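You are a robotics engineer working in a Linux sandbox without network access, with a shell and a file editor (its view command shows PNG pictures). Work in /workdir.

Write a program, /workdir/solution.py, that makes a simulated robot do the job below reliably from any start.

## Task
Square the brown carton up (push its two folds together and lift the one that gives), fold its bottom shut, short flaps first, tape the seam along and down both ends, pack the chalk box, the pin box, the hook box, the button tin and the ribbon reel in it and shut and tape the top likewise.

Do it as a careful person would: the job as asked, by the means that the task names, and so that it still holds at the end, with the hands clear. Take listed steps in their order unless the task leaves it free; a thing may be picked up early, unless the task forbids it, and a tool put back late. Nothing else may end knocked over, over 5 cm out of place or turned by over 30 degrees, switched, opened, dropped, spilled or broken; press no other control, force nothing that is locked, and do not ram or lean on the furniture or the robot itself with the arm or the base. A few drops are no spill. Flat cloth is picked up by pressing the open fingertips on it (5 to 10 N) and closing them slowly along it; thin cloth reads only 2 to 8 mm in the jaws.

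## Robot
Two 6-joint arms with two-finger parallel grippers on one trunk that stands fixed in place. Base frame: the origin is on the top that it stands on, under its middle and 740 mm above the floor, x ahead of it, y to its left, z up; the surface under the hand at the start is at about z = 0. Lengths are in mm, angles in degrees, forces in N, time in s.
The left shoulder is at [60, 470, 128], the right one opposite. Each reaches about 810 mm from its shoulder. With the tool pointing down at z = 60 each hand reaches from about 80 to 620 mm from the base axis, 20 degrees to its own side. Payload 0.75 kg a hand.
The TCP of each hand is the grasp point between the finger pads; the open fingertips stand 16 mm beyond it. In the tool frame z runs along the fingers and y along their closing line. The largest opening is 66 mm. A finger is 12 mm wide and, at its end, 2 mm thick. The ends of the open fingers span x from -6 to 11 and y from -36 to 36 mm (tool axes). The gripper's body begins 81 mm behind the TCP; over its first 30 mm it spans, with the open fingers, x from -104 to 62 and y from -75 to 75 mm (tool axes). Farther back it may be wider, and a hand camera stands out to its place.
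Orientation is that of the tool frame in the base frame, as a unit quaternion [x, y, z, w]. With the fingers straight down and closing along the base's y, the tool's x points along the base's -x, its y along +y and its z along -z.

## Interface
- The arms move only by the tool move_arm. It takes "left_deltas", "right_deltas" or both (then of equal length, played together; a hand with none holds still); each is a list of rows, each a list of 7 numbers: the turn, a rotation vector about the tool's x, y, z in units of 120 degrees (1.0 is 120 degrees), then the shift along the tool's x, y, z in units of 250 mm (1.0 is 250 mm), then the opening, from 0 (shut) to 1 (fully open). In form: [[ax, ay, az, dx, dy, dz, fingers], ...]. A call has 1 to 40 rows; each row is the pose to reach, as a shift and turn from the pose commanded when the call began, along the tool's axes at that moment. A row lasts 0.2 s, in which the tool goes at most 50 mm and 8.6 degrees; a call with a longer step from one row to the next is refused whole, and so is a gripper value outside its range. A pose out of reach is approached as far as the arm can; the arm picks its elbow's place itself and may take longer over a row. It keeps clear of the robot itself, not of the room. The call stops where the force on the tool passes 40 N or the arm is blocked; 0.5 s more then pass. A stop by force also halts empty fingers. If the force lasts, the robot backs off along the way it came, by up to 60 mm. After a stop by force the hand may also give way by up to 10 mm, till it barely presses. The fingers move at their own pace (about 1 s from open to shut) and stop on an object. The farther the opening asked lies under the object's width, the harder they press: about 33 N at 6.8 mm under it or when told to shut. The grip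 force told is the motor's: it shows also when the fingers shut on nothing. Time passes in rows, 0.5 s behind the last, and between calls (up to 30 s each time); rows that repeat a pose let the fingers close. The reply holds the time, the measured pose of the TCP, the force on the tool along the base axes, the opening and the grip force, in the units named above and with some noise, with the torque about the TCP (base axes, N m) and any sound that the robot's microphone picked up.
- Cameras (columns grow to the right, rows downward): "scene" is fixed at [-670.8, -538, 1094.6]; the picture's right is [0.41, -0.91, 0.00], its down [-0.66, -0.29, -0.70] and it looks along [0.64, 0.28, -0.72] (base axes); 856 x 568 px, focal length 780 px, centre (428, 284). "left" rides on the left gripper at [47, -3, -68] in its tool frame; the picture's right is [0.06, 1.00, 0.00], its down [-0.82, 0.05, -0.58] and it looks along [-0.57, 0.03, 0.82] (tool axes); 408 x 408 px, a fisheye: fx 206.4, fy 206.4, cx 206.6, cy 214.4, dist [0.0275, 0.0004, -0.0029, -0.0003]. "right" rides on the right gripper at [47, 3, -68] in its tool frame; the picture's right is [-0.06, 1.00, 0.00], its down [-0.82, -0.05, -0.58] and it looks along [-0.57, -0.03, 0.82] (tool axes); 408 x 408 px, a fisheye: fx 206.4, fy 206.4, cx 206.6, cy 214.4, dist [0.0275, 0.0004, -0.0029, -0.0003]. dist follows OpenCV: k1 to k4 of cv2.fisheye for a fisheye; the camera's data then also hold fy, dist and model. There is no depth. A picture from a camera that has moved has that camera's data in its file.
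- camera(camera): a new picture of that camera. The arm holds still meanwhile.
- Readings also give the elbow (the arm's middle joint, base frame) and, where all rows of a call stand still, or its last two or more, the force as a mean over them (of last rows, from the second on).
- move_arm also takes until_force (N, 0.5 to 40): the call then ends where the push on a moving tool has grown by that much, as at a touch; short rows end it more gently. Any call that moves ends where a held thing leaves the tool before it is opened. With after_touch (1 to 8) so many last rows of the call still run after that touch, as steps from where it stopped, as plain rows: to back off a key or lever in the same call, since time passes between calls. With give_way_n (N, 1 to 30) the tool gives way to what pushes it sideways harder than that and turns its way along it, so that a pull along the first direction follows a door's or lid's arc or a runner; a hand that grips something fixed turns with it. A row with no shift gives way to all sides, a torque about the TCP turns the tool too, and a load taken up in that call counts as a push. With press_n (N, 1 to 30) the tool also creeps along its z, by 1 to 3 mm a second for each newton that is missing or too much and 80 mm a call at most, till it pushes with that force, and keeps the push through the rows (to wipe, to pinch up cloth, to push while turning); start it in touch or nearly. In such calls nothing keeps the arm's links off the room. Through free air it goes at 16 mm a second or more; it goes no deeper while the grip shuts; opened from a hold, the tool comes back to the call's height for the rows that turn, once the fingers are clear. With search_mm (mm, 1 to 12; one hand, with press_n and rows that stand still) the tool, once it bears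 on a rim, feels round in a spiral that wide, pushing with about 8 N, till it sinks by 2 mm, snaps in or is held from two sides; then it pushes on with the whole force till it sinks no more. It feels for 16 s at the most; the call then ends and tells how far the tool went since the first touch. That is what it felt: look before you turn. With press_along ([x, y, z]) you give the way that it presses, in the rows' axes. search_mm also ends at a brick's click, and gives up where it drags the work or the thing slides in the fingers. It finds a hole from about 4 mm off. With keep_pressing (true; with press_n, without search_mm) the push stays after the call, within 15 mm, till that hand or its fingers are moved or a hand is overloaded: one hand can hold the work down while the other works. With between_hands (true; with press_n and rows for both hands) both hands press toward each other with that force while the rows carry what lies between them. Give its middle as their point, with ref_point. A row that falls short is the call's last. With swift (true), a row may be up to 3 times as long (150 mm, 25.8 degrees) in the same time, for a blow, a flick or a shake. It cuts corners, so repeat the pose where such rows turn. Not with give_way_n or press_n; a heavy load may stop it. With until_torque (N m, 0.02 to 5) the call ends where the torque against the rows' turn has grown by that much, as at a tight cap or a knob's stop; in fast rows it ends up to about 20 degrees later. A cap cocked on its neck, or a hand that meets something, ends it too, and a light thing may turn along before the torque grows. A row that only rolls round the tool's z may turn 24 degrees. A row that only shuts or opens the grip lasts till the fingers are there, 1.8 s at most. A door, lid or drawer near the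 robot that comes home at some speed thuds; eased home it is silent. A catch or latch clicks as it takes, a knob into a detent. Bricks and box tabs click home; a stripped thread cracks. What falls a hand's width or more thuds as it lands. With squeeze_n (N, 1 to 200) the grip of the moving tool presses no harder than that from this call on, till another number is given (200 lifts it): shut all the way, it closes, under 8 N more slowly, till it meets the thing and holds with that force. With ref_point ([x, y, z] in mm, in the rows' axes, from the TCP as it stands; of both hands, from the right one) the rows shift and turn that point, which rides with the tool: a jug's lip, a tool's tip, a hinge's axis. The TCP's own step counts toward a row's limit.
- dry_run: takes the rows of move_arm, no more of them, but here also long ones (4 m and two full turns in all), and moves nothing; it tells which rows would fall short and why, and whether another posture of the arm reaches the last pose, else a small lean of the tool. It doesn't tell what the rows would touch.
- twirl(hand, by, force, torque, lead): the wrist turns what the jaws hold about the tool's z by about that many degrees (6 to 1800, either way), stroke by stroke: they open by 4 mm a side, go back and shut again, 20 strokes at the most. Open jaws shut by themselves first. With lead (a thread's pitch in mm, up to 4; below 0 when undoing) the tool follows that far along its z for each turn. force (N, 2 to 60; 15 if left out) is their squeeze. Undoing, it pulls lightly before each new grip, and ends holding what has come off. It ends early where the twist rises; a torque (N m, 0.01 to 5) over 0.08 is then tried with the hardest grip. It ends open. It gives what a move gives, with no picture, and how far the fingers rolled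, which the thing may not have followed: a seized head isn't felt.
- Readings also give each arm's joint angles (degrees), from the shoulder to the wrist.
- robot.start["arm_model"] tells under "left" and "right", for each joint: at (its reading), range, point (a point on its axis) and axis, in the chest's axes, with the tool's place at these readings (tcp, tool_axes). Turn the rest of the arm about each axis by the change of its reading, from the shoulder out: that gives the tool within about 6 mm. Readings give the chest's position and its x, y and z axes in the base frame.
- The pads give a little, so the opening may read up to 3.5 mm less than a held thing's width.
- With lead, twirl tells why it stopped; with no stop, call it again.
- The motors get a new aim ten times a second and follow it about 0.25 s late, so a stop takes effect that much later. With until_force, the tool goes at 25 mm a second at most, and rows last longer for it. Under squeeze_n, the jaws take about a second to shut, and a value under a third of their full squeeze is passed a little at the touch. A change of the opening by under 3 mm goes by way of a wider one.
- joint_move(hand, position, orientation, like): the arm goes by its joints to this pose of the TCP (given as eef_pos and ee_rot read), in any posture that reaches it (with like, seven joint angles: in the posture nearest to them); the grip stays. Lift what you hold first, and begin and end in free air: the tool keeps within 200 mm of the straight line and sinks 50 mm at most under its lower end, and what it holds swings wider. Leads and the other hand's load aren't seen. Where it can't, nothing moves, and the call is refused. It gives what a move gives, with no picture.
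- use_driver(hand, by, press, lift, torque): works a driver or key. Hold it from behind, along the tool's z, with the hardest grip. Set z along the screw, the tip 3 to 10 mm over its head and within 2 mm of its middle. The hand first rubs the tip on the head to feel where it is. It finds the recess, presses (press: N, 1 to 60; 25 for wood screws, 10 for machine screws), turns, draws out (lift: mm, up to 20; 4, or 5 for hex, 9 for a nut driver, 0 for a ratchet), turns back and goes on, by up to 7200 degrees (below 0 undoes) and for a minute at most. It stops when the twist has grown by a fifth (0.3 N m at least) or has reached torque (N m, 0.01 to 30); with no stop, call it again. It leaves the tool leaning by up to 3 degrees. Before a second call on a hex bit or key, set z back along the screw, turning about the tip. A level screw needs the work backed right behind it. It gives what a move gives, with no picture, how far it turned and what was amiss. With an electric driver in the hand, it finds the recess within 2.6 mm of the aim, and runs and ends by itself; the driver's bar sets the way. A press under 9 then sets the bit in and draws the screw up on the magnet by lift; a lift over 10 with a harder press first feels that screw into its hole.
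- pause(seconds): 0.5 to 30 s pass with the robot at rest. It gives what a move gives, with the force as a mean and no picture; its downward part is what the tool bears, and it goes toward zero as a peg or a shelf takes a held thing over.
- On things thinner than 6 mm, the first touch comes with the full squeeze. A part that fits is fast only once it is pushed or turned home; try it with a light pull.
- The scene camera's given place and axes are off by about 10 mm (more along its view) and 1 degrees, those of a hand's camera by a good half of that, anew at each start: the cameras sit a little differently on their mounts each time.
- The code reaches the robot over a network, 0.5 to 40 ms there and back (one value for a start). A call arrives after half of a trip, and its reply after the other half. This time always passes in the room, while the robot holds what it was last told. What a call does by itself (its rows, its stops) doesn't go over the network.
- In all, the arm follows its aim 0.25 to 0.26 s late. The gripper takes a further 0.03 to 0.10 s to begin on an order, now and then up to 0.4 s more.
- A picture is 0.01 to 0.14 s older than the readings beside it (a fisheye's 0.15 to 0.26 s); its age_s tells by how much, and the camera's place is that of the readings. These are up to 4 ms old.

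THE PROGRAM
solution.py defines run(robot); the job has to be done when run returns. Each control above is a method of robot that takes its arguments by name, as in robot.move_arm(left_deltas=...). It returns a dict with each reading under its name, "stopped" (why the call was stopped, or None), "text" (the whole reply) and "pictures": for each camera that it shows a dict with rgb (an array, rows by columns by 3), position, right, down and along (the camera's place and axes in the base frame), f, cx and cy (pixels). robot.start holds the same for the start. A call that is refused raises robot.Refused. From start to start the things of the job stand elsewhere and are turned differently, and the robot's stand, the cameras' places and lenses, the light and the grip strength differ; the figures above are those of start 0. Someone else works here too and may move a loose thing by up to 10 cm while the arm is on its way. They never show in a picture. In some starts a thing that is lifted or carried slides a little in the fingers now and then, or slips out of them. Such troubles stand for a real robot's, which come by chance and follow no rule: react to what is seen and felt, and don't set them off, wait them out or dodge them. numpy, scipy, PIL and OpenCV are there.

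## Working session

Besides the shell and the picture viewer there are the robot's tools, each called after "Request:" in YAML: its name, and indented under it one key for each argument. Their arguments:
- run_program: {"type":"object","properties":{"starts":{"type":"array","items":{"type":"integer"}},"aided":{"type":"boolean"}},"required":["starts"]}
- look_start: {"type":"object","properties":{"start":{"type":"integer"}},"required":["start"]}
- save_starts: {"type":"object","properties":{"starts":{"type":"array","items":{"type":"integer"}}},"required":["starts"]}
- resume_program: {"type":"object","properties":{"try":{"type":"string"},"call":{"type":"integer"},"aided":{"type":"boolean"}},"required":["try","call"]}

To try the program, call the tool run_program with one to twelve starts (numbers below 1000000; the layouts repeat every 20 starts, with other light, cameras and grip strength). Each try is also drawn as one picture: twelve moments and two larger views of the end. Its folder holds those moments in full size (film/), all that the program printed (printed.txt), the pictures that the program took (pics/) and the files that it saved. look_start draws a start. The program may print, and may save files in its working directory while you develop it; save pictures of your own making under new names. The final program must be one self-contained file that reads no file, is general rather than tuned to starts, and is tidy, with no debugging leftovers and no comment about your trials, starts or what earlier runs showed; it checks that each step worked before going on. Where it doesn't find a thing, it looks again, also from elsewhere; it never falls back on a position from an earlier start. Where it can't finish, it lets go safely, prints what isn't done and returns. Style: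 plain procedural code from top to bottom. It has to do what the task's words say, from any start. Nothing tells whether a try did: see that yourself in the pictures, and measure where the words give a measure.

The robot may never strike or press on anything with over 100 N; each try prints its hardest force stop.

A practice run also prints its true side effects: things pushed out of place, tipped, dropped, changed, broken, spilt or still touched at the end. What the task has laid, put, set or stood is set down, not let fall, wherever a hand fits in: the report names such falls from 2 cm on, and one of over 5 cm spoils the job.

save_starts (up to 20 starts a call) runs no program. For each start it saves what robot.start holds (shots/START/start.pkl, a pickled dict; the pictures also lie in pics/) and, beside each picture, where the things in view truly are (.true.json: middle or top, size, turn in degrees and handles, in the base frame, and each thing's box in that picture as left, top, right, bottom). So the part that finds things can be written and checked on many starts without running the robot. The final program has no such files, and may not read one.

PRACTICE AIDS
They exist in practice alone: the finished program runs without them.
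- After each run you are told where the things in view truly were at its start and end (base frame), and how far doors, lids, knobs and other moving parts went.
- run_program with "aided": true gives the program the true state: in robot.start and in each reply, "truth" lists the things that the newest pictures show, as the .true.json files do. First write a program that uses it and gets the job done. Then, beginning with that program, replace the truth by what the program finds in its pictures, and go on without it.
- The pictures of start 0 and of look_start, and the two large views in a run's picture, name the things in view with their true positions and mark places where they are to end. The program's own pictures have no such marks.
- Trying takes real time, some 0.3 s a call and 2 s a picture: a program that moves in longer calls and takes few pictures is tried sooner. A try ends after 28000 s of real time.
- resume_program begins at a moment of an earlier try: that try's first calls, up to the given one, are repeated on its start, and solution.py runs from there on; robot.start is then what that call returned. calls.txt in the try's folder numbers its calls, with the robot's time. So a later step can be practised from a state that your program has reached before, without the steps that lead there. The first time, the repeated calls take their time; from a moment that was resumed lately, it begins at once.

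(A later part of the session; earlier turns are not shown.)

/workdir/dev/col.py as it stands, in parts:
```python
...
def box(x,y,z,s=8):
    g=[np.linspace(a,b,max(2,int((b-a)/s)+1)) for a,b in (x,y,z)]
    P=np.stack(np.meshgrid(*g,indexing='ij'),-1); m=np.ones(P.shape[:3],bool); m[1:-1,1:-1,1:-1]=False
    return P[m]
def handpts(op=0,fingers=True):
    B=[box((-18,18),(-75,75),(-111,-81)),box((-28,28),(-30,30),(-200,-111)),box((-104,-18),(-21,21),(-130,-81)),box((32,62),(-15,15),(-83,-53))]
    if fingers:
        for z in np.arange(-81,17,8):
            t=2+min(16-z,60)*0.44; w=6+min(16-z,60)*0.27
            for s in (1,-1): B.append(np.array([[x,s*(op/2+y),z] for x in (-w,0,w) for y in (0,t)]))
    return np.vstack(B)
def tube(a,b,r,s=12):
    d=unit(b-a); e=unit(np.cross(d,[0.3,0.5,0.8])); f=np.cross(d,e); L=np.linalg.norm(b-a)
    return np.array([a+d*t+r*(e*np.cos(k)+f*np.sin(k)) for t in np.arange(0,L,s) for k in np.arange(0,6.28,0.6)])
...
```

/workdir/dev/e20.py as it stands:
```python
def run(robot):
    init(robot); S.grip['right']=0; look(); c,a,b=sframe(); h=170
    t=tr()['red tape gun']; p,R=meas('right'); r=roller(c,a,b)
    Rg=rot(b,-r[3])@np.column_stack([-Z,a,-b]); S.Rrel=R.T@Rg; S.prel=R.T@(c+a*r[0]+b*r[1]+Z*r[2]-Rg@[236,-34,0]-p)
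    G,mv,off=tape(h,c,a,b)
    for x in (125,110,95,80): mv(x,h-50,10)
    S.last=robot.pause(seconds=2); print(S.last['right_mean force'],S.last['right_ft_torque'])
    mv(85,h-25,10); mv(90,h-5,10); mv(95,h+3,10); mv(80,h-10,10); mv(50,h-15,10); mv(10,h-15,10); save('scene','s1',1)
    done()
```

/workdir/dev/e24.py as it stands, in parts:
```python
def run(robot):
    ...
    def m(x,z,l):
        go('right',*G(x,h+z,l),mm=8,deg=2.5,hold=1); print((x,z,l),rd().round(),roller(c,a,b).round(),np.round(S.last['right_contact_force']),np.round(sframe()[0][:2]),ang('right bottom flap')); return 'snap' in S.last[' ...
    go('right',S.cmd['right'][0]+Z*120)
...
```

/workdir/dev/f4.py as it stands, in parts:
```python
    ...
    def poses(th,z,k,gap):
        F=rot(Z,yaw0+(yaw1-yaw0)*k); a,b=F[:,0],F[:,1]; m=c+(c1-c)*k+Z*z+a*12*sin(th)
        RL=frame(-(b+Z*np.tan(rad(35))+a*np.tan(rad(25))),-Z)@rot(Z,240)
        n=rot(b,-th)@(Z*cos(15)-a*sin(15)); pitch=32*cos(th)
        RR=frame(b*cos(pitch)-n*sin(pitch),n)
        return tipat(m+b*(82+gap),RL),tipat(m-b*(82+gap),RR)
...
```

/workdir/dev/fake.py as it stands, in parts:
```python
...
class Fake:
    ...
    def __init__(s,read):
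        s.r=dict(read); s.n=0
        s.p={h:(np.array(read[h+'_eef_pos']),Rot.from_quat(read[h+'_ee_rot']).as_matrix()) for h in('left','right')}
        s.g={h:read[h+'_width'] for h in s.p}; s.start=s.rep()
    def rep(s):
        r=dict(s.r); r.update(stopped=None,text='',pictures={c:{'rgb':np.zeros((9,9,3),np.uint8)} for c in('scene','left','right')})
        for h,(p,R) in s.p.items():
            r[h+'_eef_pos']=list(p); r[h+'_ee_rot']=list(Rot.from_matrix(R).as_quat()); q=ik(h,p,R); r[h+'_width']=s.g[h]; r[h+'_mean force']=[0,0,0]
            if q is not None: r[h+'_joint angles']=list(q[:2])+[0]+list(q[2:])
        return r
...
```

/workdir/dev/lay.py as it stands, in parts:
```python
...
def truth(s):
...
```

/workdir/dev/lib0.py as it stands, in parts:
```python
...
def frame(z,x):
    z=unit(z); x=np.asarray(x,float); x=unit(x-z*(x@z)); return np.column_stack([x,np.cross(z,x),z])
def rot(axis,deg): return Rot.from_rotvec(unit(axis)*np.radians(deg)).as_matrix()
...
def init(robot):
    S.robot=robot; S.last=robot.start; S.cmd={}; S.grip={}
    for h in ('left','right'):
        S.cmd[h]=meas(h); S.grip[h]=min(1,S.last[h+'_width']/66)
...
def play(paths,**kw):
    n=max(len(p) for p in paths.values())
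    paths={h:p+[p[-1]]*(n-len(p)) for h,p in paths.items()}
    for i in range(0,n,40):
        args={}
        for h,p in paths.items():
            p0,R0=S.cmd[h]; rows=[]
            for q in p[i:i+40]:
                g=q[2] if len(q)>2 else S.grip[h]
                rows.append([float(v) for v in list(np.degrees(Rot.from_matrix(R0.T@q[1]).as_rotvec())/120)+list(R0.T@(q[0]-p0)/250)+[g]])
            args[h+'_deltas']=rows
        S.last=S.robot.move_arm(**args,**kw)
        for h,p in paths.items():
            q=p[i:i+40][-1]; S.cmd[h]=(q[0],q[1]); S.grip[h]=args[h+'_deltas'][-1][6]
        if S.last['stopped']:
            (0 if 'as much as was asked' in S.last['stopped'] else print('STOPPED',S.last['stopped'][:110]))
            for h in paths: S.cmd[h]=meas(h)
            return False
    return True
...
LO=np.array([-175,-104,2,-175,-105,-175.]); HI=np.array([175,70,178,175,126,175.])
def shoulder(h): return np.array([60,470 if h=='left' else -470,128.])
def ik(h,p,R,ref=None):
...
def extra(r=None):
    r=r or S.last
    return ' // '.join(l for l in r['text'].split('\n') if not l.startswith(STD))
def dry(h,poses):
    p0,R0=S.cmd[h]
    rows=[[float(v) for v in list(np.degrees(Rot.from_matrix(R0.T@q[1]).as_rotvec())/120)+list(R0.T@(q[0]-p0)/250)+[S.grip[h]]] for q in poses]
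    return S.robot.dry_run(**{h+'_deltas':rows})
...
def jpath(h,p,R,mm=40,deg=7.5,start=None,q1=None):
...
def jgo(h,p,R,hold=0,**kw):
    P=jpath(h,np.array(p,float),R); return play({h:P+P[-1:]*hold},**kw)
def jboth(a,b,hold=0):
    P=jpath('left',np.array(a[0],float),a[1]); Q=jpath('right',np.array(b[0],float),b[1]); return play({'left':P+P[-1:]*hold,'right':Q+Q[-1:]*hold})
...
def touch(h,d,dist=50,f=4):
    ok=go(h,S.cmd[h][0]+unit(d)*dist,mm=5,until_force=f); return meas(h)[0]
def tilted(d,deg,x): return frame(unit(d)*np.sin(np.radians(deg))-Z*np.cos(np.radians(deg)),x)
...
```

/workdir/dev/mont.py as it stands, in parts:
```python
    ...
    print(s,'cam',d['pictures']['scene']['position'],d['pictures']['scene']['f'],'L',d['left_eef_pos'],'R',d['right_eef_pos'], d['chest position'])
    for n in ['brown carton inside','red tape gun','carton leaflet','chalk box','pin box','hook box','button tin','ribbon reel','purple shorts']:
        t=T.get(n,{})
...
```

View /workdir/dev/layouts.png

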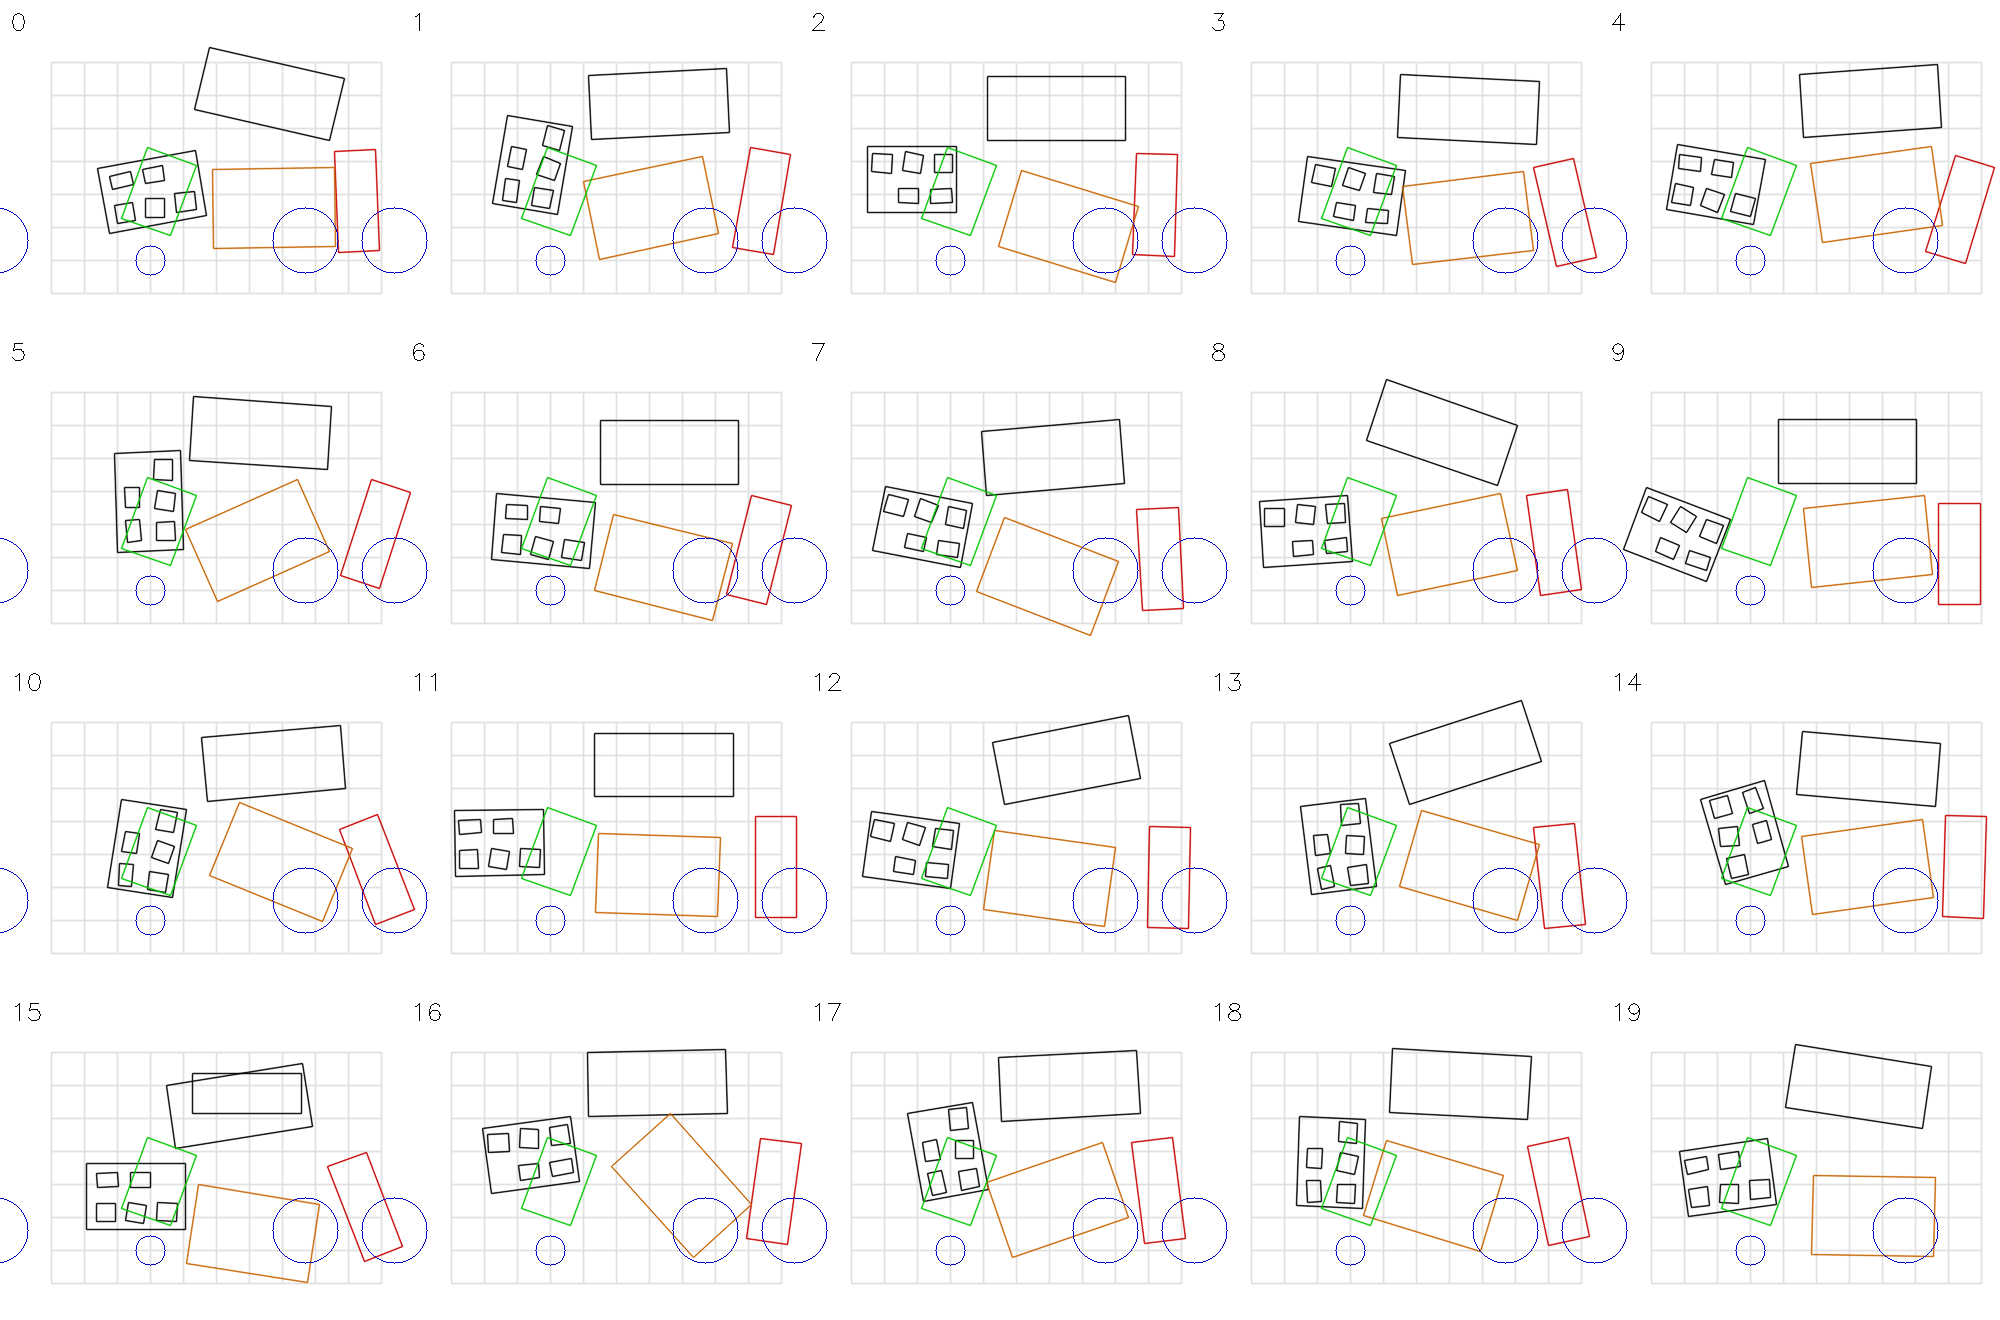

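View /workdir/dev/a.png

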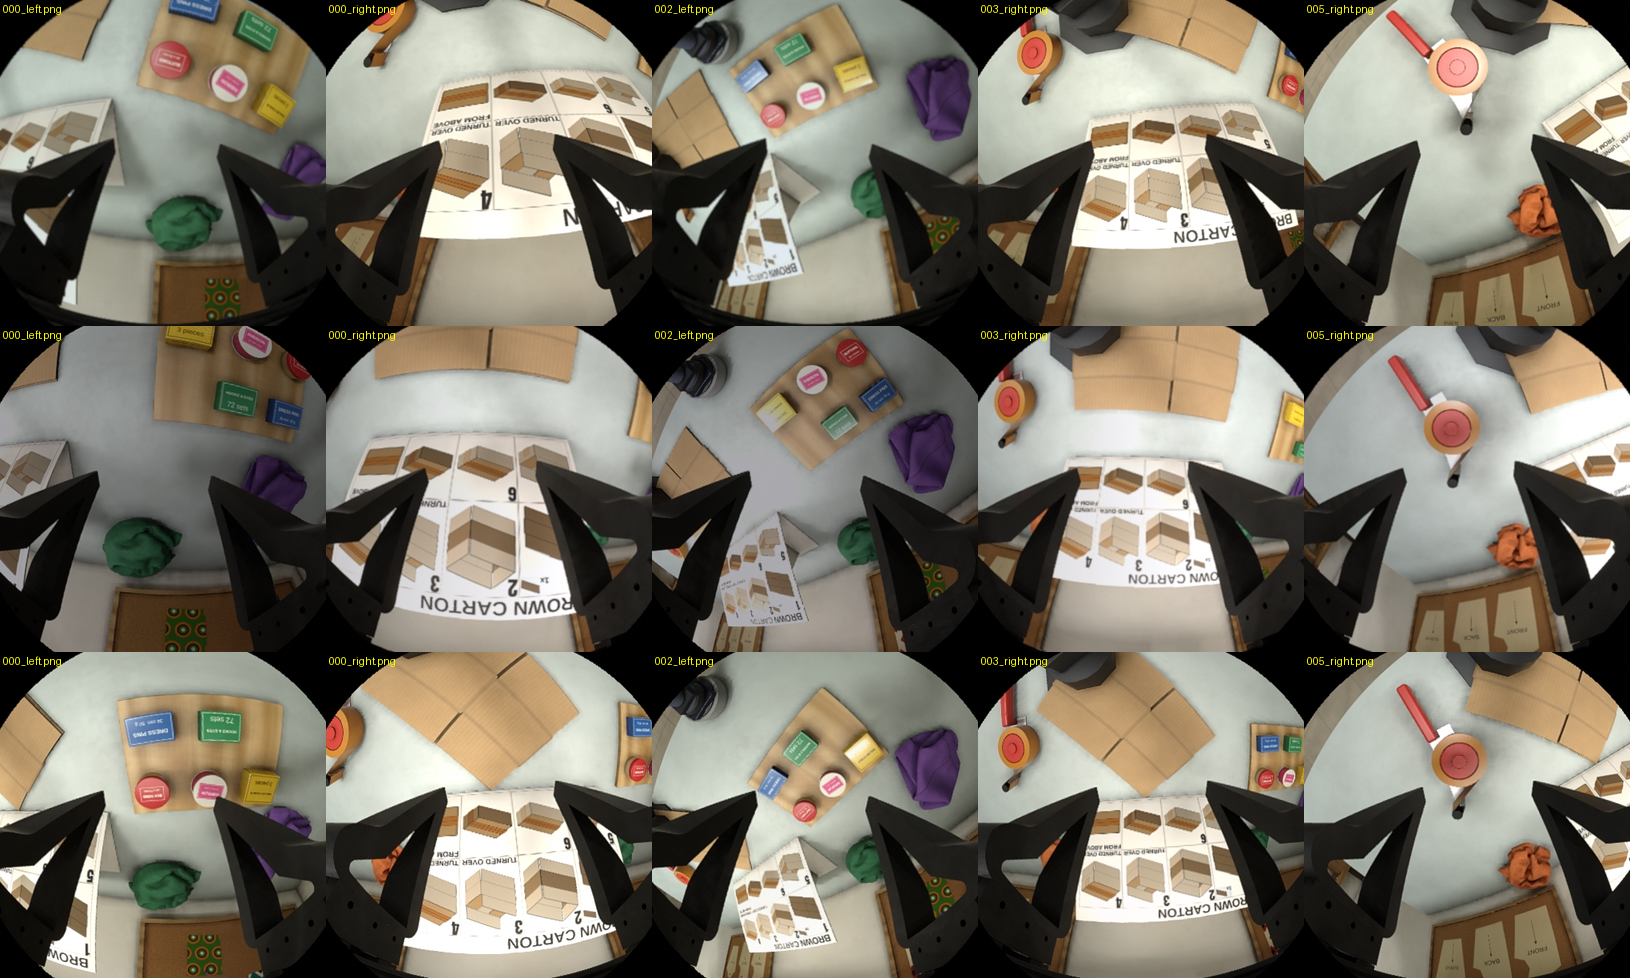

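```bash
cd /workdir
python3 - <<'E'
import sys; sys.path.insert(0,'dev')
from lay import *
for s in range(20):
    T=truth(s); o=[]
    for n,t in T.items():
        if 'brown' in n or n in('chalk box','pin box','hook box','button tin','ribbon reel'): continue
        o.append(f"{n.split()[-1]} {[int(v) for v in t['centre']]} {int(t['yaw'])}"+(f" {[int(v) for v in t['size']]}" if s in(0,15) or 'shorts' in n else ''))
    print(s,'; '.join(o))
E
grep -v note runs/035*/printed.txt | cut -c1-150 | tail -32
```

```text
130 c [195 -23 121] yaw -20 v [-0.0, -0.0, -1.0] lB=120 lW=87 rB=112 rW=87
130s c [195 -22 121] yaw -20 v [0.0, -0.0, -1.0] lB=124 lW=87 rB=127 rW=87
l 116,-19,139 e 1,1,-1 F 2,0,4 | r 275,-28,143 e -1,-1,2 F -1,3,3 |
140 c [195 -23 121] yaw -20 v [-0.0, -0.0, -1.0] lB=136 lW=87 rB=138 rW=87
l 112,-17,134 e 3,1,-1 F 2,-1,2 | r 278,-29,139 e -4,0,4 F -2,1,2 |
150 c [195 -22 122] yaw -20 v [-0.0, 0.0, -1.0] lB=141 lW=87 rB=146 rW=87
l 112,-16,130 e 10,-1,0 F 4,-4,8 | r 283,-30,136 e -6,2,5 F -2,1,4 |
160 c [195 -22 122] yaw -20 v [0.0, -0.0, -1.0] lB=148 lW=87 rB=148 rW=87
rel c [189 -21 122] yaw -21 v [-0.0, -0.0, -1.0] lB=84 lW=87 rB=85 rW=87
rel5 c [189 -21 122] yaw -21 v [-0.0, -0.0, -1.0] lB=84 lW=87 rB=85 rW=87
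130 c [189 -21 122] yaw -21 v [-0.0, 0.0, -1.0] lB=134 lW=87 rB=127 rW=87
l 114,-19,139 e -1,0,-2 F 1,-1,3 | r 275,-28,142 e -1,-1,2 F 1,3,3 |
140 c [189 -21 121] yaw -21 v [0.0, -0.0, -1.0] lB=140 lW=87 rB=134 rW=87
l 109,-17,133 e 0,0,-2 F 2,-1,3 | r 279,-29,138 e -3,0,3 F -1,3,3 |
150 c [189 -21 121] yaw -21 v [-0.0, -0.0, -1.0] lB=148 lW=87 rB=142 rW=87
l 107,-15,127 e 6,0,-4 F 4,-2,7 | r 279,-28,137 e -10,4,7 F -3,0,6 |
160 c [189 -20 121] yaw -21 v [-0.0, 0.0, -1.0] lB=148 lW=86 rB=148 rW=86
rel c [187 -20 122] yaw -22 v [-0.0, -0.0, -1.0] lB=94 lW=87 rB=95 rW=87
rel5 c [187 -20 122] yaw -22 v [-0.0, -0.0, -1.0] lB=94 lW=87 rB=95 rW=87
130 c [187 -19 122] yaw -22 v [-0.0, 0.0, -1.0] lB=134 lW=87 rB=125 rW=87
l 113,-19,138 e -2,1,-2 F 1,-2,2 | r 276,-28,142 e 0,-1,2 F -1,2,3 |
140 c [187 -19 121] yaw -22 v [0.0, 0.0, -1.0] lB=143 lW=87 rB=133 rW=87
l 108,-16,132 e -1,1,-3 F 1,0,3 | r 278,-28,138 e -4,2,3 F -1,2,5 |
150 c [187 -19 122] yaw -22 v [-0.0, -0.0, -1.0] lB=147 lW=87 rB=142 rW=87
l 106,-14,126 e 4,1,-5 F 3,-2,5 | r 278,-27,138 e -11,5,7 F -5,0,7 |
160 c [188 -18 121] yaw -22 v [-0.0, -0.0, -1.0] lB=147 lW=87 rB=148 rW=87
rel c [188 -19 122] yaw -23 v [0.0, 0.0, -1.0] lB=95 lW=87 rB=96 rW=87
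rel5 c [188 -19 122] yaw -23 v [0.0, 0.0, -1.0] lB=95 lW=87 rB=96 rW=87Traceback (most recent call last):
  File "<stdin>", line 7, in <module>
KeyError: 'yaw'
```

```bash
cd /workdir; python3 - <<'E'
import sys; sys.path.insert(0,'dev')
from lay import *
for s in range(20):
    T=truth(s); o=[]
    for n,t in T.items():
        if 'brown' in n or n in('chalk box','pin box','hook box','button tin','ribbon reel'): continue
        o.append(f"{n.split()[-1]} {[int(v) for v in t.get('centre',t.get('top',[]))][:2]} {int(t.get('yaw',999))}"+(f" {[int(v) for v in t.get('size',[])]}" if s in(0,15) else ''))
    print(s,'; '.join(o))
print({k:v for k,v in truth(0)['purple shorts'].items()})
E
```

```text
0 leaflet [502, -362] -103 [420, 193, 265]; shorts [465, 284] 999 []; gun [179, -627] 2 [307, 125, 58]
1 leaflet [473, -330] -87; shorts [464, 284] 999; board [288, 53] 170; gun [178, -641] -10
2 board [245, 114] -90; leaflet [460, -323] -90; gun [167, -622] -2
3 shorts [464, 284] 999; leaflet [456, -359] -93; gun [144, -651] 13
4 board [229, 104] 80; leaflet [482, -365] -86; gun [153, -637] -17; shorts [464, 284] 999
5 leaflet [475, -335] -94; shorts [465, 284] 999; gun [170, -683] -18
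6 leaflet [417, -362] -90; shorts [415, 334] 999; gun [121, -634] -14; t-shirt [593, -644] 999
7 leaflet [402, -312] -85; board [191, 83] -101; t-shirt [583, 54] 999; shorts [414, 334] 999; gun [93, -637] 3
8 board [178, 134] -86; leaflet [477, -279] -109; t-shirt [633, 54] 999; gun [144, -619] 8; shorts [464, 334] 999
9 leaflet [420, -295] -90; t-shirt [583, 54] 999; board [168, 222] -111; shorts [415, 334] 999; gun [110, -635] 0
10 shorts [464, 284] 999; leaflet [475, -375] -85; board [216, 10] 171; gun [153, -687] 21
11 leaflet [470, -345] -90; board [234, 153] 91; t-shirt [633, 4] 999; shorts [465, 284] 999; gun [160, -685] 0
12 leaflet [484, -352] -79; board [212, 119] -98; shorts [465, 284] 999; gun [129, -664] -1
13 board [223, 35] -173; leaflet [507, -350] -72; gun [133, -635] 6; shorts [464, 284] 999
14 board [264, 16] 16; leaflet [458, -360] -95; shorts [464, 284] 999; t-shirt [633, 4] 999; gun [161, -650] -2
15 shorts [414, 334] 999 []; leaflet [436, -271] -81 [420, 193, 265]; base [475, -295] -90 [330, 120, 35]; gun [131, -652] 21 [307, 125, 58]
16 board [288, 58] -82; leaflet [506, -325] -89; gun [178, -679] -8; shorts [465, 284] 999
17 board [298, 6] -170; leaflet [498, -362] -87; gun [180, -632] 7; shorts [465, 284] 999
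18 leaflet [502, -334] -93; board [265, 57] 178; shorts [465, 284] 999; t-shirt [633, 4] 999; gun [178, -632] 12
19 board [219, 67] 98; leaflet [495, -329] -99; shorts [465, 284] 999; t-shirt [633, 4] 999
{'name': 'purple shorts', 'centre': [465.0, 284.0, 22.0], 'corners': [[373.0, 216.0, 12.0], [572.0, 217.0, 3.0], [519.0, 377.0, 7.0], [413.0, 388.0, 5.0]], 'top_z': 69.0, 'box': [46, 80, 170, 199]}
```

```bash
mkdir -p /workdir/src; cd /workdir; cat > src/p1.py <<'E'
"""Squares the brown carton up, tapes its bottom, packs the five trimmings and tapes its top.

Lengths are in mm, angles in degrees, forces in N. A Pose is a point and a rotation matrix in the base frame.
For the carton, a runs along the seam (away from the robot) and b across it (to the left).
"""
from collections import namedtuple
from types import SimpleNamespace

import cv2
import numpy as np
from scipy.spatial.transform import Rotation

X, Y, Z = np.eye(3)
LEFT, RIGHT = 'left', 'right'
Pose = namedtuple('Pose', 'p R')
rig = SimpleNamespace()  # the robot, its last reading, and what each hand was last told


class Trouble(Exception):
    """A step did not work."""


# ---------------------------------------------------------------- geometry

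def sin(angle):
    return np.sin(np.radians(angle))


def cos(angle):
    return np.cos(np.radians(angle))


def tan(angle):
    return np.tan(np.radians(angle))


def unit(vector):
    return np.asarray(vector, float) / np.linalg.norm(vector)


def level(vector):
    return np.array([vector[0], vector[1], 0.])


def heading(vector):
    return np.degrees(np.arctan2(vector[1], vector[0]))


def wrapped(angle, period=360):
    return (angle + period / 2) % period - period / 2


def turn(axis, angle):
    return Rotation.from_rotvec(unit(axis) * np.radians(angle)).as_matrix()


def turn_vector(R):
    return np.degrees(Rotation.from_matrix(R).as_rotvec())


def placed(x, y, yaw):
    return Pose(np.array([x, y, 0.]), turn(Z, yaw))


def yaw_of(pose):
    return heading(pose.R[:, 0])


def local(pose, x=0., y=0., z=0.):
    return pose.p + pose.R @ [x, y, z]


def shifted(pose, shift):
    return Pose(pose.p + shift, pose.R)


def between(start, end, share):
    swivel = Rotation.from_rotvec(np.radians(turn_vector(start.R.T @ end.R)) * share)
    return Pose(start.p + (end.p - start.p) * share, start.R @ swivel.as_matrix())


def apart(one, other):
    """Distance and angle between two poses."""
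    return np.linalg.norm(one.p - other.p), np.linalg.norm(turn_vector(one.R.T @ other.R))


def pointing(fingers, camera_side):
    """Tool orientation with the fingers along one direction and the camera towards another."""
    z = unit(fingers)
    x = unit(camera_side - z * (camera_side @ z))
    return np.column_stack([x, np.cross(z, x), z])


def slanted(toward, angle, camera_side):
    """Fingers down, but slanted by an angle towards a level direction."""
    return pointing(unit(toward) * sin(angle) - Z * cos(angle), camera_side)


def tips_at(point, R):
    return Pose(point - R[:, 2] * 16, R)


DOWN = pointing(-Z, -X)

# ---------------------------------------------------------------- the arms

SHOULDER = {LEFT: np.array([60., 470., 128.]), RIGHT: np.array([60., -470., 128.])}
MIRROR = {LEFT: -1, RIGHT: 1}
UPPER_ARM, FOREARM, HAND_LENGTH = np.array([60., 0., 300.]), 300., 199.7
JOINT_MIN = np.array([-175., -104., 2., -175., -105., -175.])
JOINT_MAX = np.array([175., 70., 178., 175., 126., 175.])
FULL_OPENING = 66.


def joints_for(hand, pose):
    """The six joint angles for a tool pose, or None if it is too far."""
    wrist = pose.p - pose.R[:, 2] * HAND_LENGTH - SHOULDER[hand]
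    span, upper = np.linalg.norm(wrist), np.linalg.norm(UPPER_ARM)
    if span > upper + FOREARM - 0.5:
        return None
    azimuth = heading(wrist)
    polar = np.degrees(np.arccos(wrist[2] / span))
    at_shoulder = np.degrees(np.arccos((upper ** 2 + span ** 2 - FOREARM ** 2) / (2 * upper * span)))
    at_wrist = np.degrees(np.arccos((FOREARM ** 2 + span ** 2 - upper ** 2) / (2 * FOREARM * span)))
    lift = polar - at_shoulder - np.degrees(np.arctan2(UPPER_ARM[0], UPPER_ARM[2]))
    M = (turn(Z, azimuth) @ turn(Y, polar + at_wrist)).T @ pose.R
    side = MIRROR[hand]
    return np.array([side * azimuth, lift, polar + at_wrist - lift, side * heading(M[:, 2]),
                     np.degrees(np.arccos(np.clip(M[2, 2], -1, 1))), side * heading([-M[2, 0], M[2, 1]])])


def pose_for(hand, q):
    side = MIRROR[hand]
    upper = turn(Z, side * q[0]) @ turn(Y, q[1])
    fore = upper @ turn(Y, q[2])
    R = fore @ turn(Z, side * q[3]) @ turn(Y, q[4]) @ turn(Z, side * q[5])
    return Pose(SHOULDER[hand] + upper @ UPPER_ARM + fore[:, 2] * FOREARM + R[:, 2] * HAND_LENGTH, R)


def joint_room(hand, pose):
    """Degrees left to the nearest joint limit, to a stretched arm, or till the elbow swings out behind the table's side."""
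    q = joints_for(hand, pose)
    if q is None:
        return -90.
    overhang = 300 * sin(-q[1]) * sin(q[0]) if hand == LEFT else 0.
    return min((q - JOINT_MIN).min(), (JOINT_MAX - q).min(), q[2] - 25, (80 - overhang) / 3)


def pose_of(hand):
    return Pose(np.array(rig.reading[hand + '_eef_pos'], float),
                Rotation.from_quat(rig.reading[hand + '_ee_rot']).as_matrix())


def force_on(hand):
    return np.array(rig.reading[hand + '_contact_force'], float)


def width_of(hand):
    return rig.reading[hand + '_width']


def connect(robot):
    rig.robot, rig.reading = robot, robot.start
    rig.aim = {hand: pose_of(hand) for hand in SHOULDER}
    rig.opening = {hand: FULL_OPENING for hand in SHOULDER}


def play(paths, hold=0, may_stop=False, **options):
    """Sends one pose a row to each hand. Tells whether it ran to its end; an unforeseen stop is Trouble."""
    count = max(len(path) for path in paths.values()) + hold
    for first in range(0, count, 40):
        rows = {}
        for hand, path in paths.items():
            part = (path + path[-1:] * count)[first:min(first + 40, count)]
            p0, R0 = rig.aim[hand]
            rows[hand + '_deltas'] = [[*map(float, turn_vector(R0.T @ R) / 120), *map(float, R0.T @ (p - p0) / 250),
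                                       float(min(1., rig.opening[hand] / FULL_OPENING))] for p, R in part]
            rig.aim[hand] = part[-1]
        rig.reading = rig.robot.move_arm(**rows, **options)
        stopped = rig.reading['stopped']
        for hand in paths:
            if stopped or hand + ' hand out of reach' in rig.reading['text']:
                rig.aim[hand] = pose_of(hand)
        if stopped and (may_stop or 'until_force' in options):
            return False
        if stopped:
            raise Trouble('the arm was stopped: ' + stopped)
    return True


def move(left=None, right=None, mm=30., deg=7., **options):
    """Straight lines through a pose or a list of poses for each hand, at most mm and deg a row."""
    goals = {hand: [rig.aim[hand]] + (goal if isinstance(goal, list) else [goal])
             for hand, goal in ((LEFT, left), (RIGHT, right)) if goal is not None}
    paths = {hand: [] for hand in goals}
    for leg in range(min(len(way) for way in goals.values()) - 1):
        lengths = np.array([apart(way[leg], way[leg + 1]) for way in goals.values()])
        count = max(1, int(np.ceil((lengths / [mm, deg]).max())))
        for hand, way in goals.items():
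            paths[hand] += [between(way[leg], way[leg + 1], (row + 1) / count) for row in range(count)]
    return play(paths, **options)


def swing(left=None, right=None, mm=40., **options):
    """Goes by the joints, so that the wrist never has to pass its limit."""
    paths = {}
    for hand, goal in ((LEFT, left), (RIGHT, right)):
        if goal is None:
            continue
        start, end = joints_for(hand, rig.aim[hand]), joints_for(hand, goal)
        if end is None:
            raise Trouble('a place is out of reach')
        if start is None:
            start = np.delete(rig.reading[hand + '_joint angles'], 2)
        fine = [rig.aim[hand]] + [pose_for(hand, q) for q in np.linspace(start, end, 21)[1:]]
        count = int(np.ceil(20 * (np.array([apart(*pair) for pair in zip(fine, fine[1:])]) / [mm, 7.5]).max())) + 1
        paths[hand] = [pose_for(hand, q) for q in np.linspace(start, end, count + 1)[1:]]
    return play(paths, **options)


def nudge(hand, shift, **options):
    return move(**{hand: shifted(rig.aim[hand], shift)}, **options)


def settle(*hands):
    """Takes up what the soft joints lag behind their aim."""
    goals = {hand: rig.aim[hand] for hand in hands}
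    rig.aim.update({hand: pose_of(hand) for hand in hands})
    move(**goals, hold=1)


def touch(hand, direction, distance):
    """Feels along a direction; tells whether it met something."""
    goal = shifted(rig.aim[hand], unit(direction) * distance)
    met = not move(**{hand: goal}, mm=5, until_force=4)
    rig.aim[hand] = Pose(rig.aim[hand].p, goal.R)
    return met


def set_jaws(hand, opening, **options):
    rig.opening[hand] = opening
    play({hand: [rig.aim[hand]]}, hold=5, **options)


def wait(seconds):
    rig.reading = rig.robot.pause(seconds=seconds)

E
cat > dev/chk.py <<'E'
"""kinematic stand-in with obstacle clearances. use: import chk; g=chk.load(); chk.start(g); call steps; chk.report()"""
import sys,pickle,numpy as np,runpy
sys.path.insert(0,'/workdir/dev')
from col import handpts,tube,box,Rot,rot,unit,ik,LO,HI,shoulder,L3
from lay import truth
from scipy.spatial import cKDTree
LEAF=[(np.array(t['centre'][:2]),t['yaw']) for t in (truth(s)['carton leaflet'] for s in range(20))]
def leaf(P,which=range(20)):
    best=999
    for s in which:
        c,yaw=LEAF[s]; R=rot([0,0,1],yaw)[:2,:2]; q=(P[:,:2]-c)@R; z=P[:,2]
        d=np.stack([np.abs(q[:,0])-210,(np.abs(q[:,1])-96.5+0.364*z)*0.94,z-265],1)
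        best=min(best,(np.linalg.norm(np.maximum(d,0),axis=1)+np.minimum(d.max(1),0)).min())
    return best
def seg(P,a,b):
    t=np.clip((P-a)@(b-a)/((b-a)@(b-a)),0,1); return np.linalg.norm(P-a-t[:,None]*(b-a),axis=1)
def pole(P):
    r=np.hypot(P[:,0],P[:,1])
    return min((seg(P,np.array([8,18,85.]),np.array([-150,18,570.]))-23).min(),np.hypot(np.maximum(r-48,0),np.maximum(P[:,2]-90,0)).min())
def disc(c,r,z0,z1): return np.array([[c[0]+r*np.cos(k),c[1]+r*np.sin(k),z] for k in np.arange(0,6.28,0.2) for z in np.linspace(z0,z1,5)])
GUN=np.vstack([box((-60,70),(-12,12),(-12,12)),disc((131,26.5),53,-25,25),disc((236,-34),11.5,-27,27),box((70,225),(-30,0),(-29,29))])
class Fake:
    class Refused(Exception): pass
    def __init__(s):
        D=np.diag([-1.,1,-1]); s.p={'left':(np.array([395.,470,225]),D),'right':(np.array([299.,-453,230]),D)}; s.g={'left':66,'right':66}
        s.force={'left':[0,0,0],'right':[0,0,0]}; s.extra={}; s.label=''; s.W={}; s.rows=0; s.calls=0; s.q={}; s.start=s.rep(); s.obst={}; s.fine=2
    def rep(s,stopped=None):
        r=dict(stopped=stopped,text='',time_s=s.rows*0.2+s.calls*0.5,pictures={c:{'rgb':np.zeros((9,9,3),np.uint8)} for c in('scene','left','right')})
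        for h,(p,R) in s.p.items():
            q=ik(h,p,R); q=np.zeros(6) if q is None else q
            r.update({h+'_eef_pos':list(p),h+'_ee_rot':list(Rot.from_matrix(R).as_quat()),h+'_width':s.g[h],h+'_contact_force':s.force[h],h+'_mean force':s.force[h],h+'_joint angles':list(q[:2])+[0]+list(q[2:])})
        return r
    def camera(s,camera): return s.rep()
    def pause(s,seconds): s.rows+=seconds*5; return s.rep()
    def note(s,k,v,h):
        w=s.W.setdefault(s.label,{})
        if v<w.get(k,(999,))[0]: w[k]=(v,h[0],s.calls,np.round(s.p[h][0]).astype(int).tolist())
    def check(s,moved):
        A={}
        for h,(p,R) in s.p.items():
            H=handpts(s.g[h])
            if h in s.extra: H=np.vstack([H,s.extra[h]])
            H=p+H@R.T; q=ik(h,p,R); sg=-1 if h=='left' else 1
            span=np.linalg.norm(p-R[:,2]*L3-shoulder(h)); A[h]=H
            if h in moved: s.note('reach',600-span,h)
            if q is None: continue
            e=shoulder(h)+rot([0,0,1],sg*q[0])@rot([0,1,0],q[1])@[60,0,300]; A[h]=np.vstack([H,tube(e,p-R[:,2]*L3,32)])
            if h not in moved: continue
            m=np.minimum(q-LO,HI-q); s.note('q%d'%(1,2,4,5,6,7)[m.argmin()],m.min(),h); s.note('sing',q[4],h)
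            if h in s.q and np.abs(q-s.q[h]).max()>60: s.note('JUMP',-np.abs(q-s.q[h]).max(),h)
            s.q[h]=q
            if h=='left': s.note('wall',80-300*np.sin(np.radians(-q[1]))*np.sin(np.radians(q[0])),h)
            s.note('pole',pole(A[h]),h); s.note('leaf',leaf(A[h]),h)
            b=shoulder(h); s.note('self',min(seg(H,b*[1,1,0],b).min()-70,seg(H,b,e).min()-40),h)
            for k,f in s.obst.items(): s.note(k,f(H,h),h)
        s.note('hh',cKDTree(A['left']).query(A['right'])[0].min(),moved[0])
    def move_arm(s,**k):
        s.calls+=1; p0=dict(s.p); moved=[h for h in s.p if h+'_deltas' in k]; n=len(k[moved[0]+'_deltas']); assert n<=40
        if 'until_force' in k: n=max(1,int(n*0.6))
        for i in range(n):
            s.rows+=1
            for h in moved:
                r=np.array(k[h+'_deltas'][i]); p,R=p0[h]; new=(p+R@r[3:6]*250,R@Rot.from_rotvec(np.radians(r[:3]*120)).as_matrix())
                assert np.linalg.norm(new[0]-s.p[h][0])<50 and np.degrees(Rot.from_matrix(new[1].T@s.p[h][1]).magnitude())<8.6,(s.label,h,i)
                s.p[h]=new; s.g[h]=r[6]*66
            if i%s.fine==0 or i==n-1: s.check(moved)
        return s.rep('as much as was asked' if 'until_force' in k else None)
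LIM=dict(reach=12,wall=15,pole=20,leaf=15,self=15,hh=22,sing=15)
def report(f,full=False):
    for l,w in f.W.items():
        print(l,'; '.join(f"{k} {v[0]:.0f}"+(f" {v[1]}#{v[2]}{v[3]}" if full else v[1]) for k,v in w.items() if v[0]<LIM.get(k,10)))
    f.W={}
def load(*files):
    g={}; exec(compile(''.join(open('/workdir/'+f).read() for f in files),'prog','exec'),g); return g
E
```

```text
(no output)
```

```bash
cd /workdir; python3 - <<'E' > dev/guns.txt
import sys; sys.path.insert(0,'dev')
from lay import *
print('GUNS=',{s:(truth(s)['red tape gun']['handles'][0][:2],truth(s)['red tape gun']['yaw']) for s in range(20) if 'red tape gun' in truth(s)})
E
cat dev/guns.txt; cat > dev/e26.py <<'E'
import re
def probe(h,p,R):
    r=dry(h,jpath(h,p+Z*120,R,mm=200,deg=40)+[(p+Z*50,R),(p,R)]); return r['text'].replace('\n',' ')
def run(robot):
    init(robot)
    jboth(([250,280,250],DOWN),([150,-700,250],rot(Z,-40)@DOWN))
    for s in (0,1,2,4,6,7,8,9):
        (x,y),yaw=GUNS[s]; Xg=rot(Z,yaw)[:,0]
        for lean in (0,10,20):
            R=rot(Xg,lean)@tilted(Xg,39,Xg); print(s,lean,probe('right',np.array([x,y,29])+Xg*50,R)[:230])
    jgo('right',[250,-350,200],DOWN)
    for p in ([150,-350],[150,-375],[130,-350]):
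        for lean in (0,20):
            R=rot(Y,lean)@tilted(Y,15,-X); print(p,lean,probe('right',np.array(p+[16.]),R)[:230])
    for p in ([183,345],[183,385],[100,312]):
        for d in (Y,-X):
            R=tilted(d,22,-d); print(p,d,probe('left',np.array(p+[35.]),R)[:230])
E
cat dev/lib0.py dev/lib1.py dev/guns.txt dev/e26.py > solution.py
```

```text
GUNS= {0: ([86.0, -647.0], 2.0), 1: ([83.0, -642.0], -10.0), 2: ([73.0, -636.0], -2.0), 3: ([57.0, -689.0], 13.0), 4: ([59.0, -625.0], -17.0), 5: ([76.0, -671.0], -18.0), 6: ([26.0, -628.0], -14.0), 7: ([1.0, -659.0], 3.0), 8: ([54.0, -649.0], 8.0), 9: ([16.0, -652.0], 0.0), 10: ([72.0, -737.0], 21.0), 11: ([66.0, -702.0], 0.0), 12: ([35.0, -680.0], -1.0), 13: ([41.0, -661.0], 6.0), 14: ([66.0, -664.0], -2.0), 15: ([49.0, -701.0], 21.0), 16: ([83.0, -684.0], -8.0), 17: ([89.0, -660.0], 7.0), 18: ([90.0, -669.0], 12.0)}
```

Request:
run_program:
  starts: [11]
  aided: true

```text
start 11: the program ran to its end; ended at 8 s after 38 calls; force stops 0; side effects: none; picture: runs/043_start11/film.png
truly, at the start (base frame, mm): brown carton middle [138.0, -253.0, 2.0], turned -92.0 degrees; chalk box middle [188.0, 60.0, 26.0], turned 87.0 degrees; brown carton inside top [99.0, -251.0, 79.0], turned -92.0 degrees; pin box middle [282.0, 242.0, 23.0], turned 95.0 degrees; hook box middle [284.0, 142.0, 25.0], turned 91.0 degrees; button tin middle [184.0, 246.0, 26.0], turned 91.0 degrees; ribbon reel middle [184.0, 154.0, 26.0], turned 81.0 degrees; carton leaflet middle [470.0, -345.0, 133.0], turned -90.0 degrees; trimmings board middle [234.0, 153.0, 6.0], turned 91.0 degrees; brown carton front top flap middle [222.0, -256.0, 2.0], turned to 0.0 degrees (shut 90.0, open 0.0); brown carton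 left top flap middle [220.0, -221.0, 8.0], turned to 0.0 degrees (shut 90.0, open 0.0); brown carton back top flap middle [216.0, -406.0, 11.0], turned to 0.0 degrees (shut 90.0, open 0.0); brown carton left wall middle [140.0, -217.0, 8.0], turned to 2.0 degrees (shut 90.0, open 0.0); brown carton back wall middle [132.0, -402.0, 11.0], turned to 178.0 degrees (shut 90.0, open 0.0); green t-shirt middle [633.0, 4.0, 29.0]; purple shorts middle [465.0, 284.0, 22.0]
truly, at the end (base frame, mm): brown carton middle [138.0, -253.0, 2.0], turned -92.0 degrees; chalk box middle [188.0, 60.0, 26.0], turned 87.0 degrees; brown carton inside top [99.0, -251.0, 79.0], turned -92.0 degrees; pin box middle [282.0, 242.0, 23.0], turned 95.0 degrees; hook box middle [284.0, 142.0, 25.0], turned 91.0 degrees; button tin middle [184.0, 246.0, 26.0], turned 91.0 degrees; ribbon reel middle [184.0, 154.0, 26.0], turned 81.0 degrees; brown carton back top flap middle [216.0, -406.0, 11.0], turned to 0.0 degrees (shut 90.0, open 0.0); brown carton front top flap middle [222.0, -256.0, 2.0], turned to 0.0 degrees (shut 90.0, open 0.0); brown carton back wall middle [132.0, -402.0, 11.0], turned to 178.0 degrees (shut 90.0, open 0.0); brown carton left top flap middle [220.0, -221.0, 8.0], turned to 0.0 degrees (shut 90.0, open 0.0); carton leaflet middle [470.0, -345.0, 133.0], turned -90.0 degrees; brown carton left wall middle [140.0, -217.0, 8.0], turned to 2.0 degrees (shut 90.0, open 0.0); trimmings board middle [234.0, 153.0, 6.0], turned 91.0 degrees; brown carton back bottom flap middle [48.0, -399.0, 11.0], turned to 0.0 degrees (shut 90.0, open 0.0); brown carton front bottom flap middle [55.0, -249.0, 2.0], turned to 0.0 degrees (shut 90.0, open 0.0)
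truly, parts that move: brown carton front top flap turns from 90 (shut) to 0 (open) degrees: 0 at the start, 0 to 0 on the way, 0 at the end; brown carton left top flap turns from 90 (shut) to 0 (open) degrees: 0 at the start, 0 to 0 on the way, 0 at the end; brown carton back top flap turns from 90 (shut) to 0 (open) degrees: 0 at the start, 0 to 0 on the way, 0 at the end; brown carton left wall turns from 90 (shut) to 0 (open) degrees: 2 at the start, 2 to 2 on the way, 2 at the end; brown carton back wall turns from 90 (shut) to 0 (open) degrees: 178 at the start, 178 to 178 on the way, 178 at the end; brown carton back bottom flap turns from 90 (shut) to 0 (open) degrees: 0 at the start, 0 to 0 on the way, 0 at the end; brown carton front bottom flap turns from 90 (shut) to 0 (open) degrees: 0 at the start, 0 to 0 on the way, 0 at the end
oes with the tool turned by [11.0, 2.0, 10.0] degrees about th
8 10 every row is in reach
8 20 every row is in reach
9 0 right hand would fall short: row 6 (row 6: the arm would meet the robot's body; short by 15.0 mm and 0.0 degrees; no clear posture reaches the last pose from here; it does with the tool turned by [12.0, 0.0, 10.0] degrees about th
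9 10 every row is in reach
9 20 every row is in reach
[150, -350] 0 right hand would fall short: row 2, 3 (row 2: the arm would meet the robot's body; short by 30.0 mm and 0.0 degrees; no clear posture reaches the last pose from here)
[150, -350] 20 right hand would fall short: row 2, 3 (row 2: the arm would meet the robot's body; short by 28.0 mm and 0.0 degrees; no clear posture reaches the last pose from here; it does with the tool turned by [-18.0, 20.0, 12.0] degrees abo
[150, -375] 0 right hand would fall short: row 2, 3 (row 2: the arm would meet the robot's body; short by 44.0 mm and 0.0 degrees; no clear posture reaches the last pose from here)
[150, -375] 20 right hand would fall short: row 2, 3 (row 2: the arm would meet the robot's body; short by 42.0 mm and 0.0 degrees; no clear posture reaches the last pose from here)
[130, -350] 0 right hand would fall short: row 2, 3 (row 2: the arm would meet the robot's body; short by 42.0 mm and 0.0 degrees; no clear posture reaches the last pose from here)
[130, -350] 20 right hand would fall short: row 2, 3 (row 2: the arm would meet the robot's body; short by 41.0 mm and 0.0 degrees; no clear posture reaches the last pose from here)
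[183, 345] [0. 1. 0.] every row is in reach
[183, 345] [-1. -0. -0.] left hand would fall short: row 5, 6, 7 (row 5: joint 6 at its end (1 is at the shoulder); short by 3.0 mm and 40.0 degrees; another posture of the arm reaches the last pose)
[183, 385] [0. 1. 0.] left hand would fall short: row 5 (row 5: the arm would meet the robot's body; short by 52.0 mm and 0.0 degrees; no clear posture reaches the last pose from here; it does with the tool turned by [0.0, 14.0, 5.0] degrees about the 
[183, 385] [-1. -0. -0.] left hand would fall short: row 5, 6, 7 (row 5: joint 6 at its end (1 is at the shoulder); short by 3.0 mm and 31.0 degrees; another posture of the arm reaches the last pose)
[100, 312] [0. 1. 0.] every row is in reach
[100, 312] [-1. -0. -0.] left hand would fall short: row 5, 6, 7 (row 5: joint 6 at its end (1 is at the shoulder); short by 8.0 mm and 63.0 degrees; another posture of the arm reaches the last pose)
```

```bash
cd /workdir; cut -c1-125 runs/043_start11/printed.txt | head -24 | sed 's/right hand would fall short: //; s/the arm would meet the robot.s body//'; python3 - <<'E'
import pickle
s=pickle.load(open('shots/11/start.pkl','rb')); print(s.keys()); 
E
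```

```text
0 0 row 6 (row 6: ; short by 15.0 mm and 0.0 degrees; no clea
0 10 every row is in reach
0 20 every row is in reach
1 0 row 6 (row 6: ; short by 11.0 mm and 0.0 degrees; no clea
1 10 every row is in reach
1 20 every row is in reach
2 0 row 6 (row 6: ; short by 26.0 mm and 0.0 degrees; no clea
2 10 row 6 (row 6: ; short by 5.0 mm and 0.0 degrees; no clea
2 20 every row is in reach
4 0 row 7 (row 7: ; short by 42.0 mm and 0.0 degrees; no clea
4 10 row 7 (row 7: ; short by 31.0 mm and 0.0 degrees; no cle
4 20 every row is in reach
6 0 row 6 (row 6: ; short by 53.0 mm and 0.0 degrees; no clea
6 10 row 7 (row 7: ; short by 41.0 mm and 0.0 degrees; no cle
6 20 row 7 (row 7: ; short by 27.0 mm and 0.0 degrees; no cle
7 0 every row is in reach
7 10 every row is in reach
7 20 every row is in reach
8 0 row 6 (row 6: ; short by 18.0 mm and 0.0 degrees; no clea
8 10 every row is in reach
8 20 every row is in reach
9 0 row 6 (row 6: ; short by 15.0 mm and 0.0 degrees; no clea
9 10 every row is in reach
9 20 every row is in reach
dict_keys(['stopped', 'text', 'time_s', 'left_eef_pos', 'left_ee_rot', 'left_contact_force', 'left_ft_torque', 'left_width', 'left_grip_force', 'left_joint angles', 'left_elbow', 'right_eef_pos', 'right_ee_rot', 'right_contact_force', 'right_ft_torque', 'right_width', 'right_grip_force', 'right_joint angles', 'right_elbow', 'chest position', 'chest axes', 'pictures', 'arm_model'])
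```

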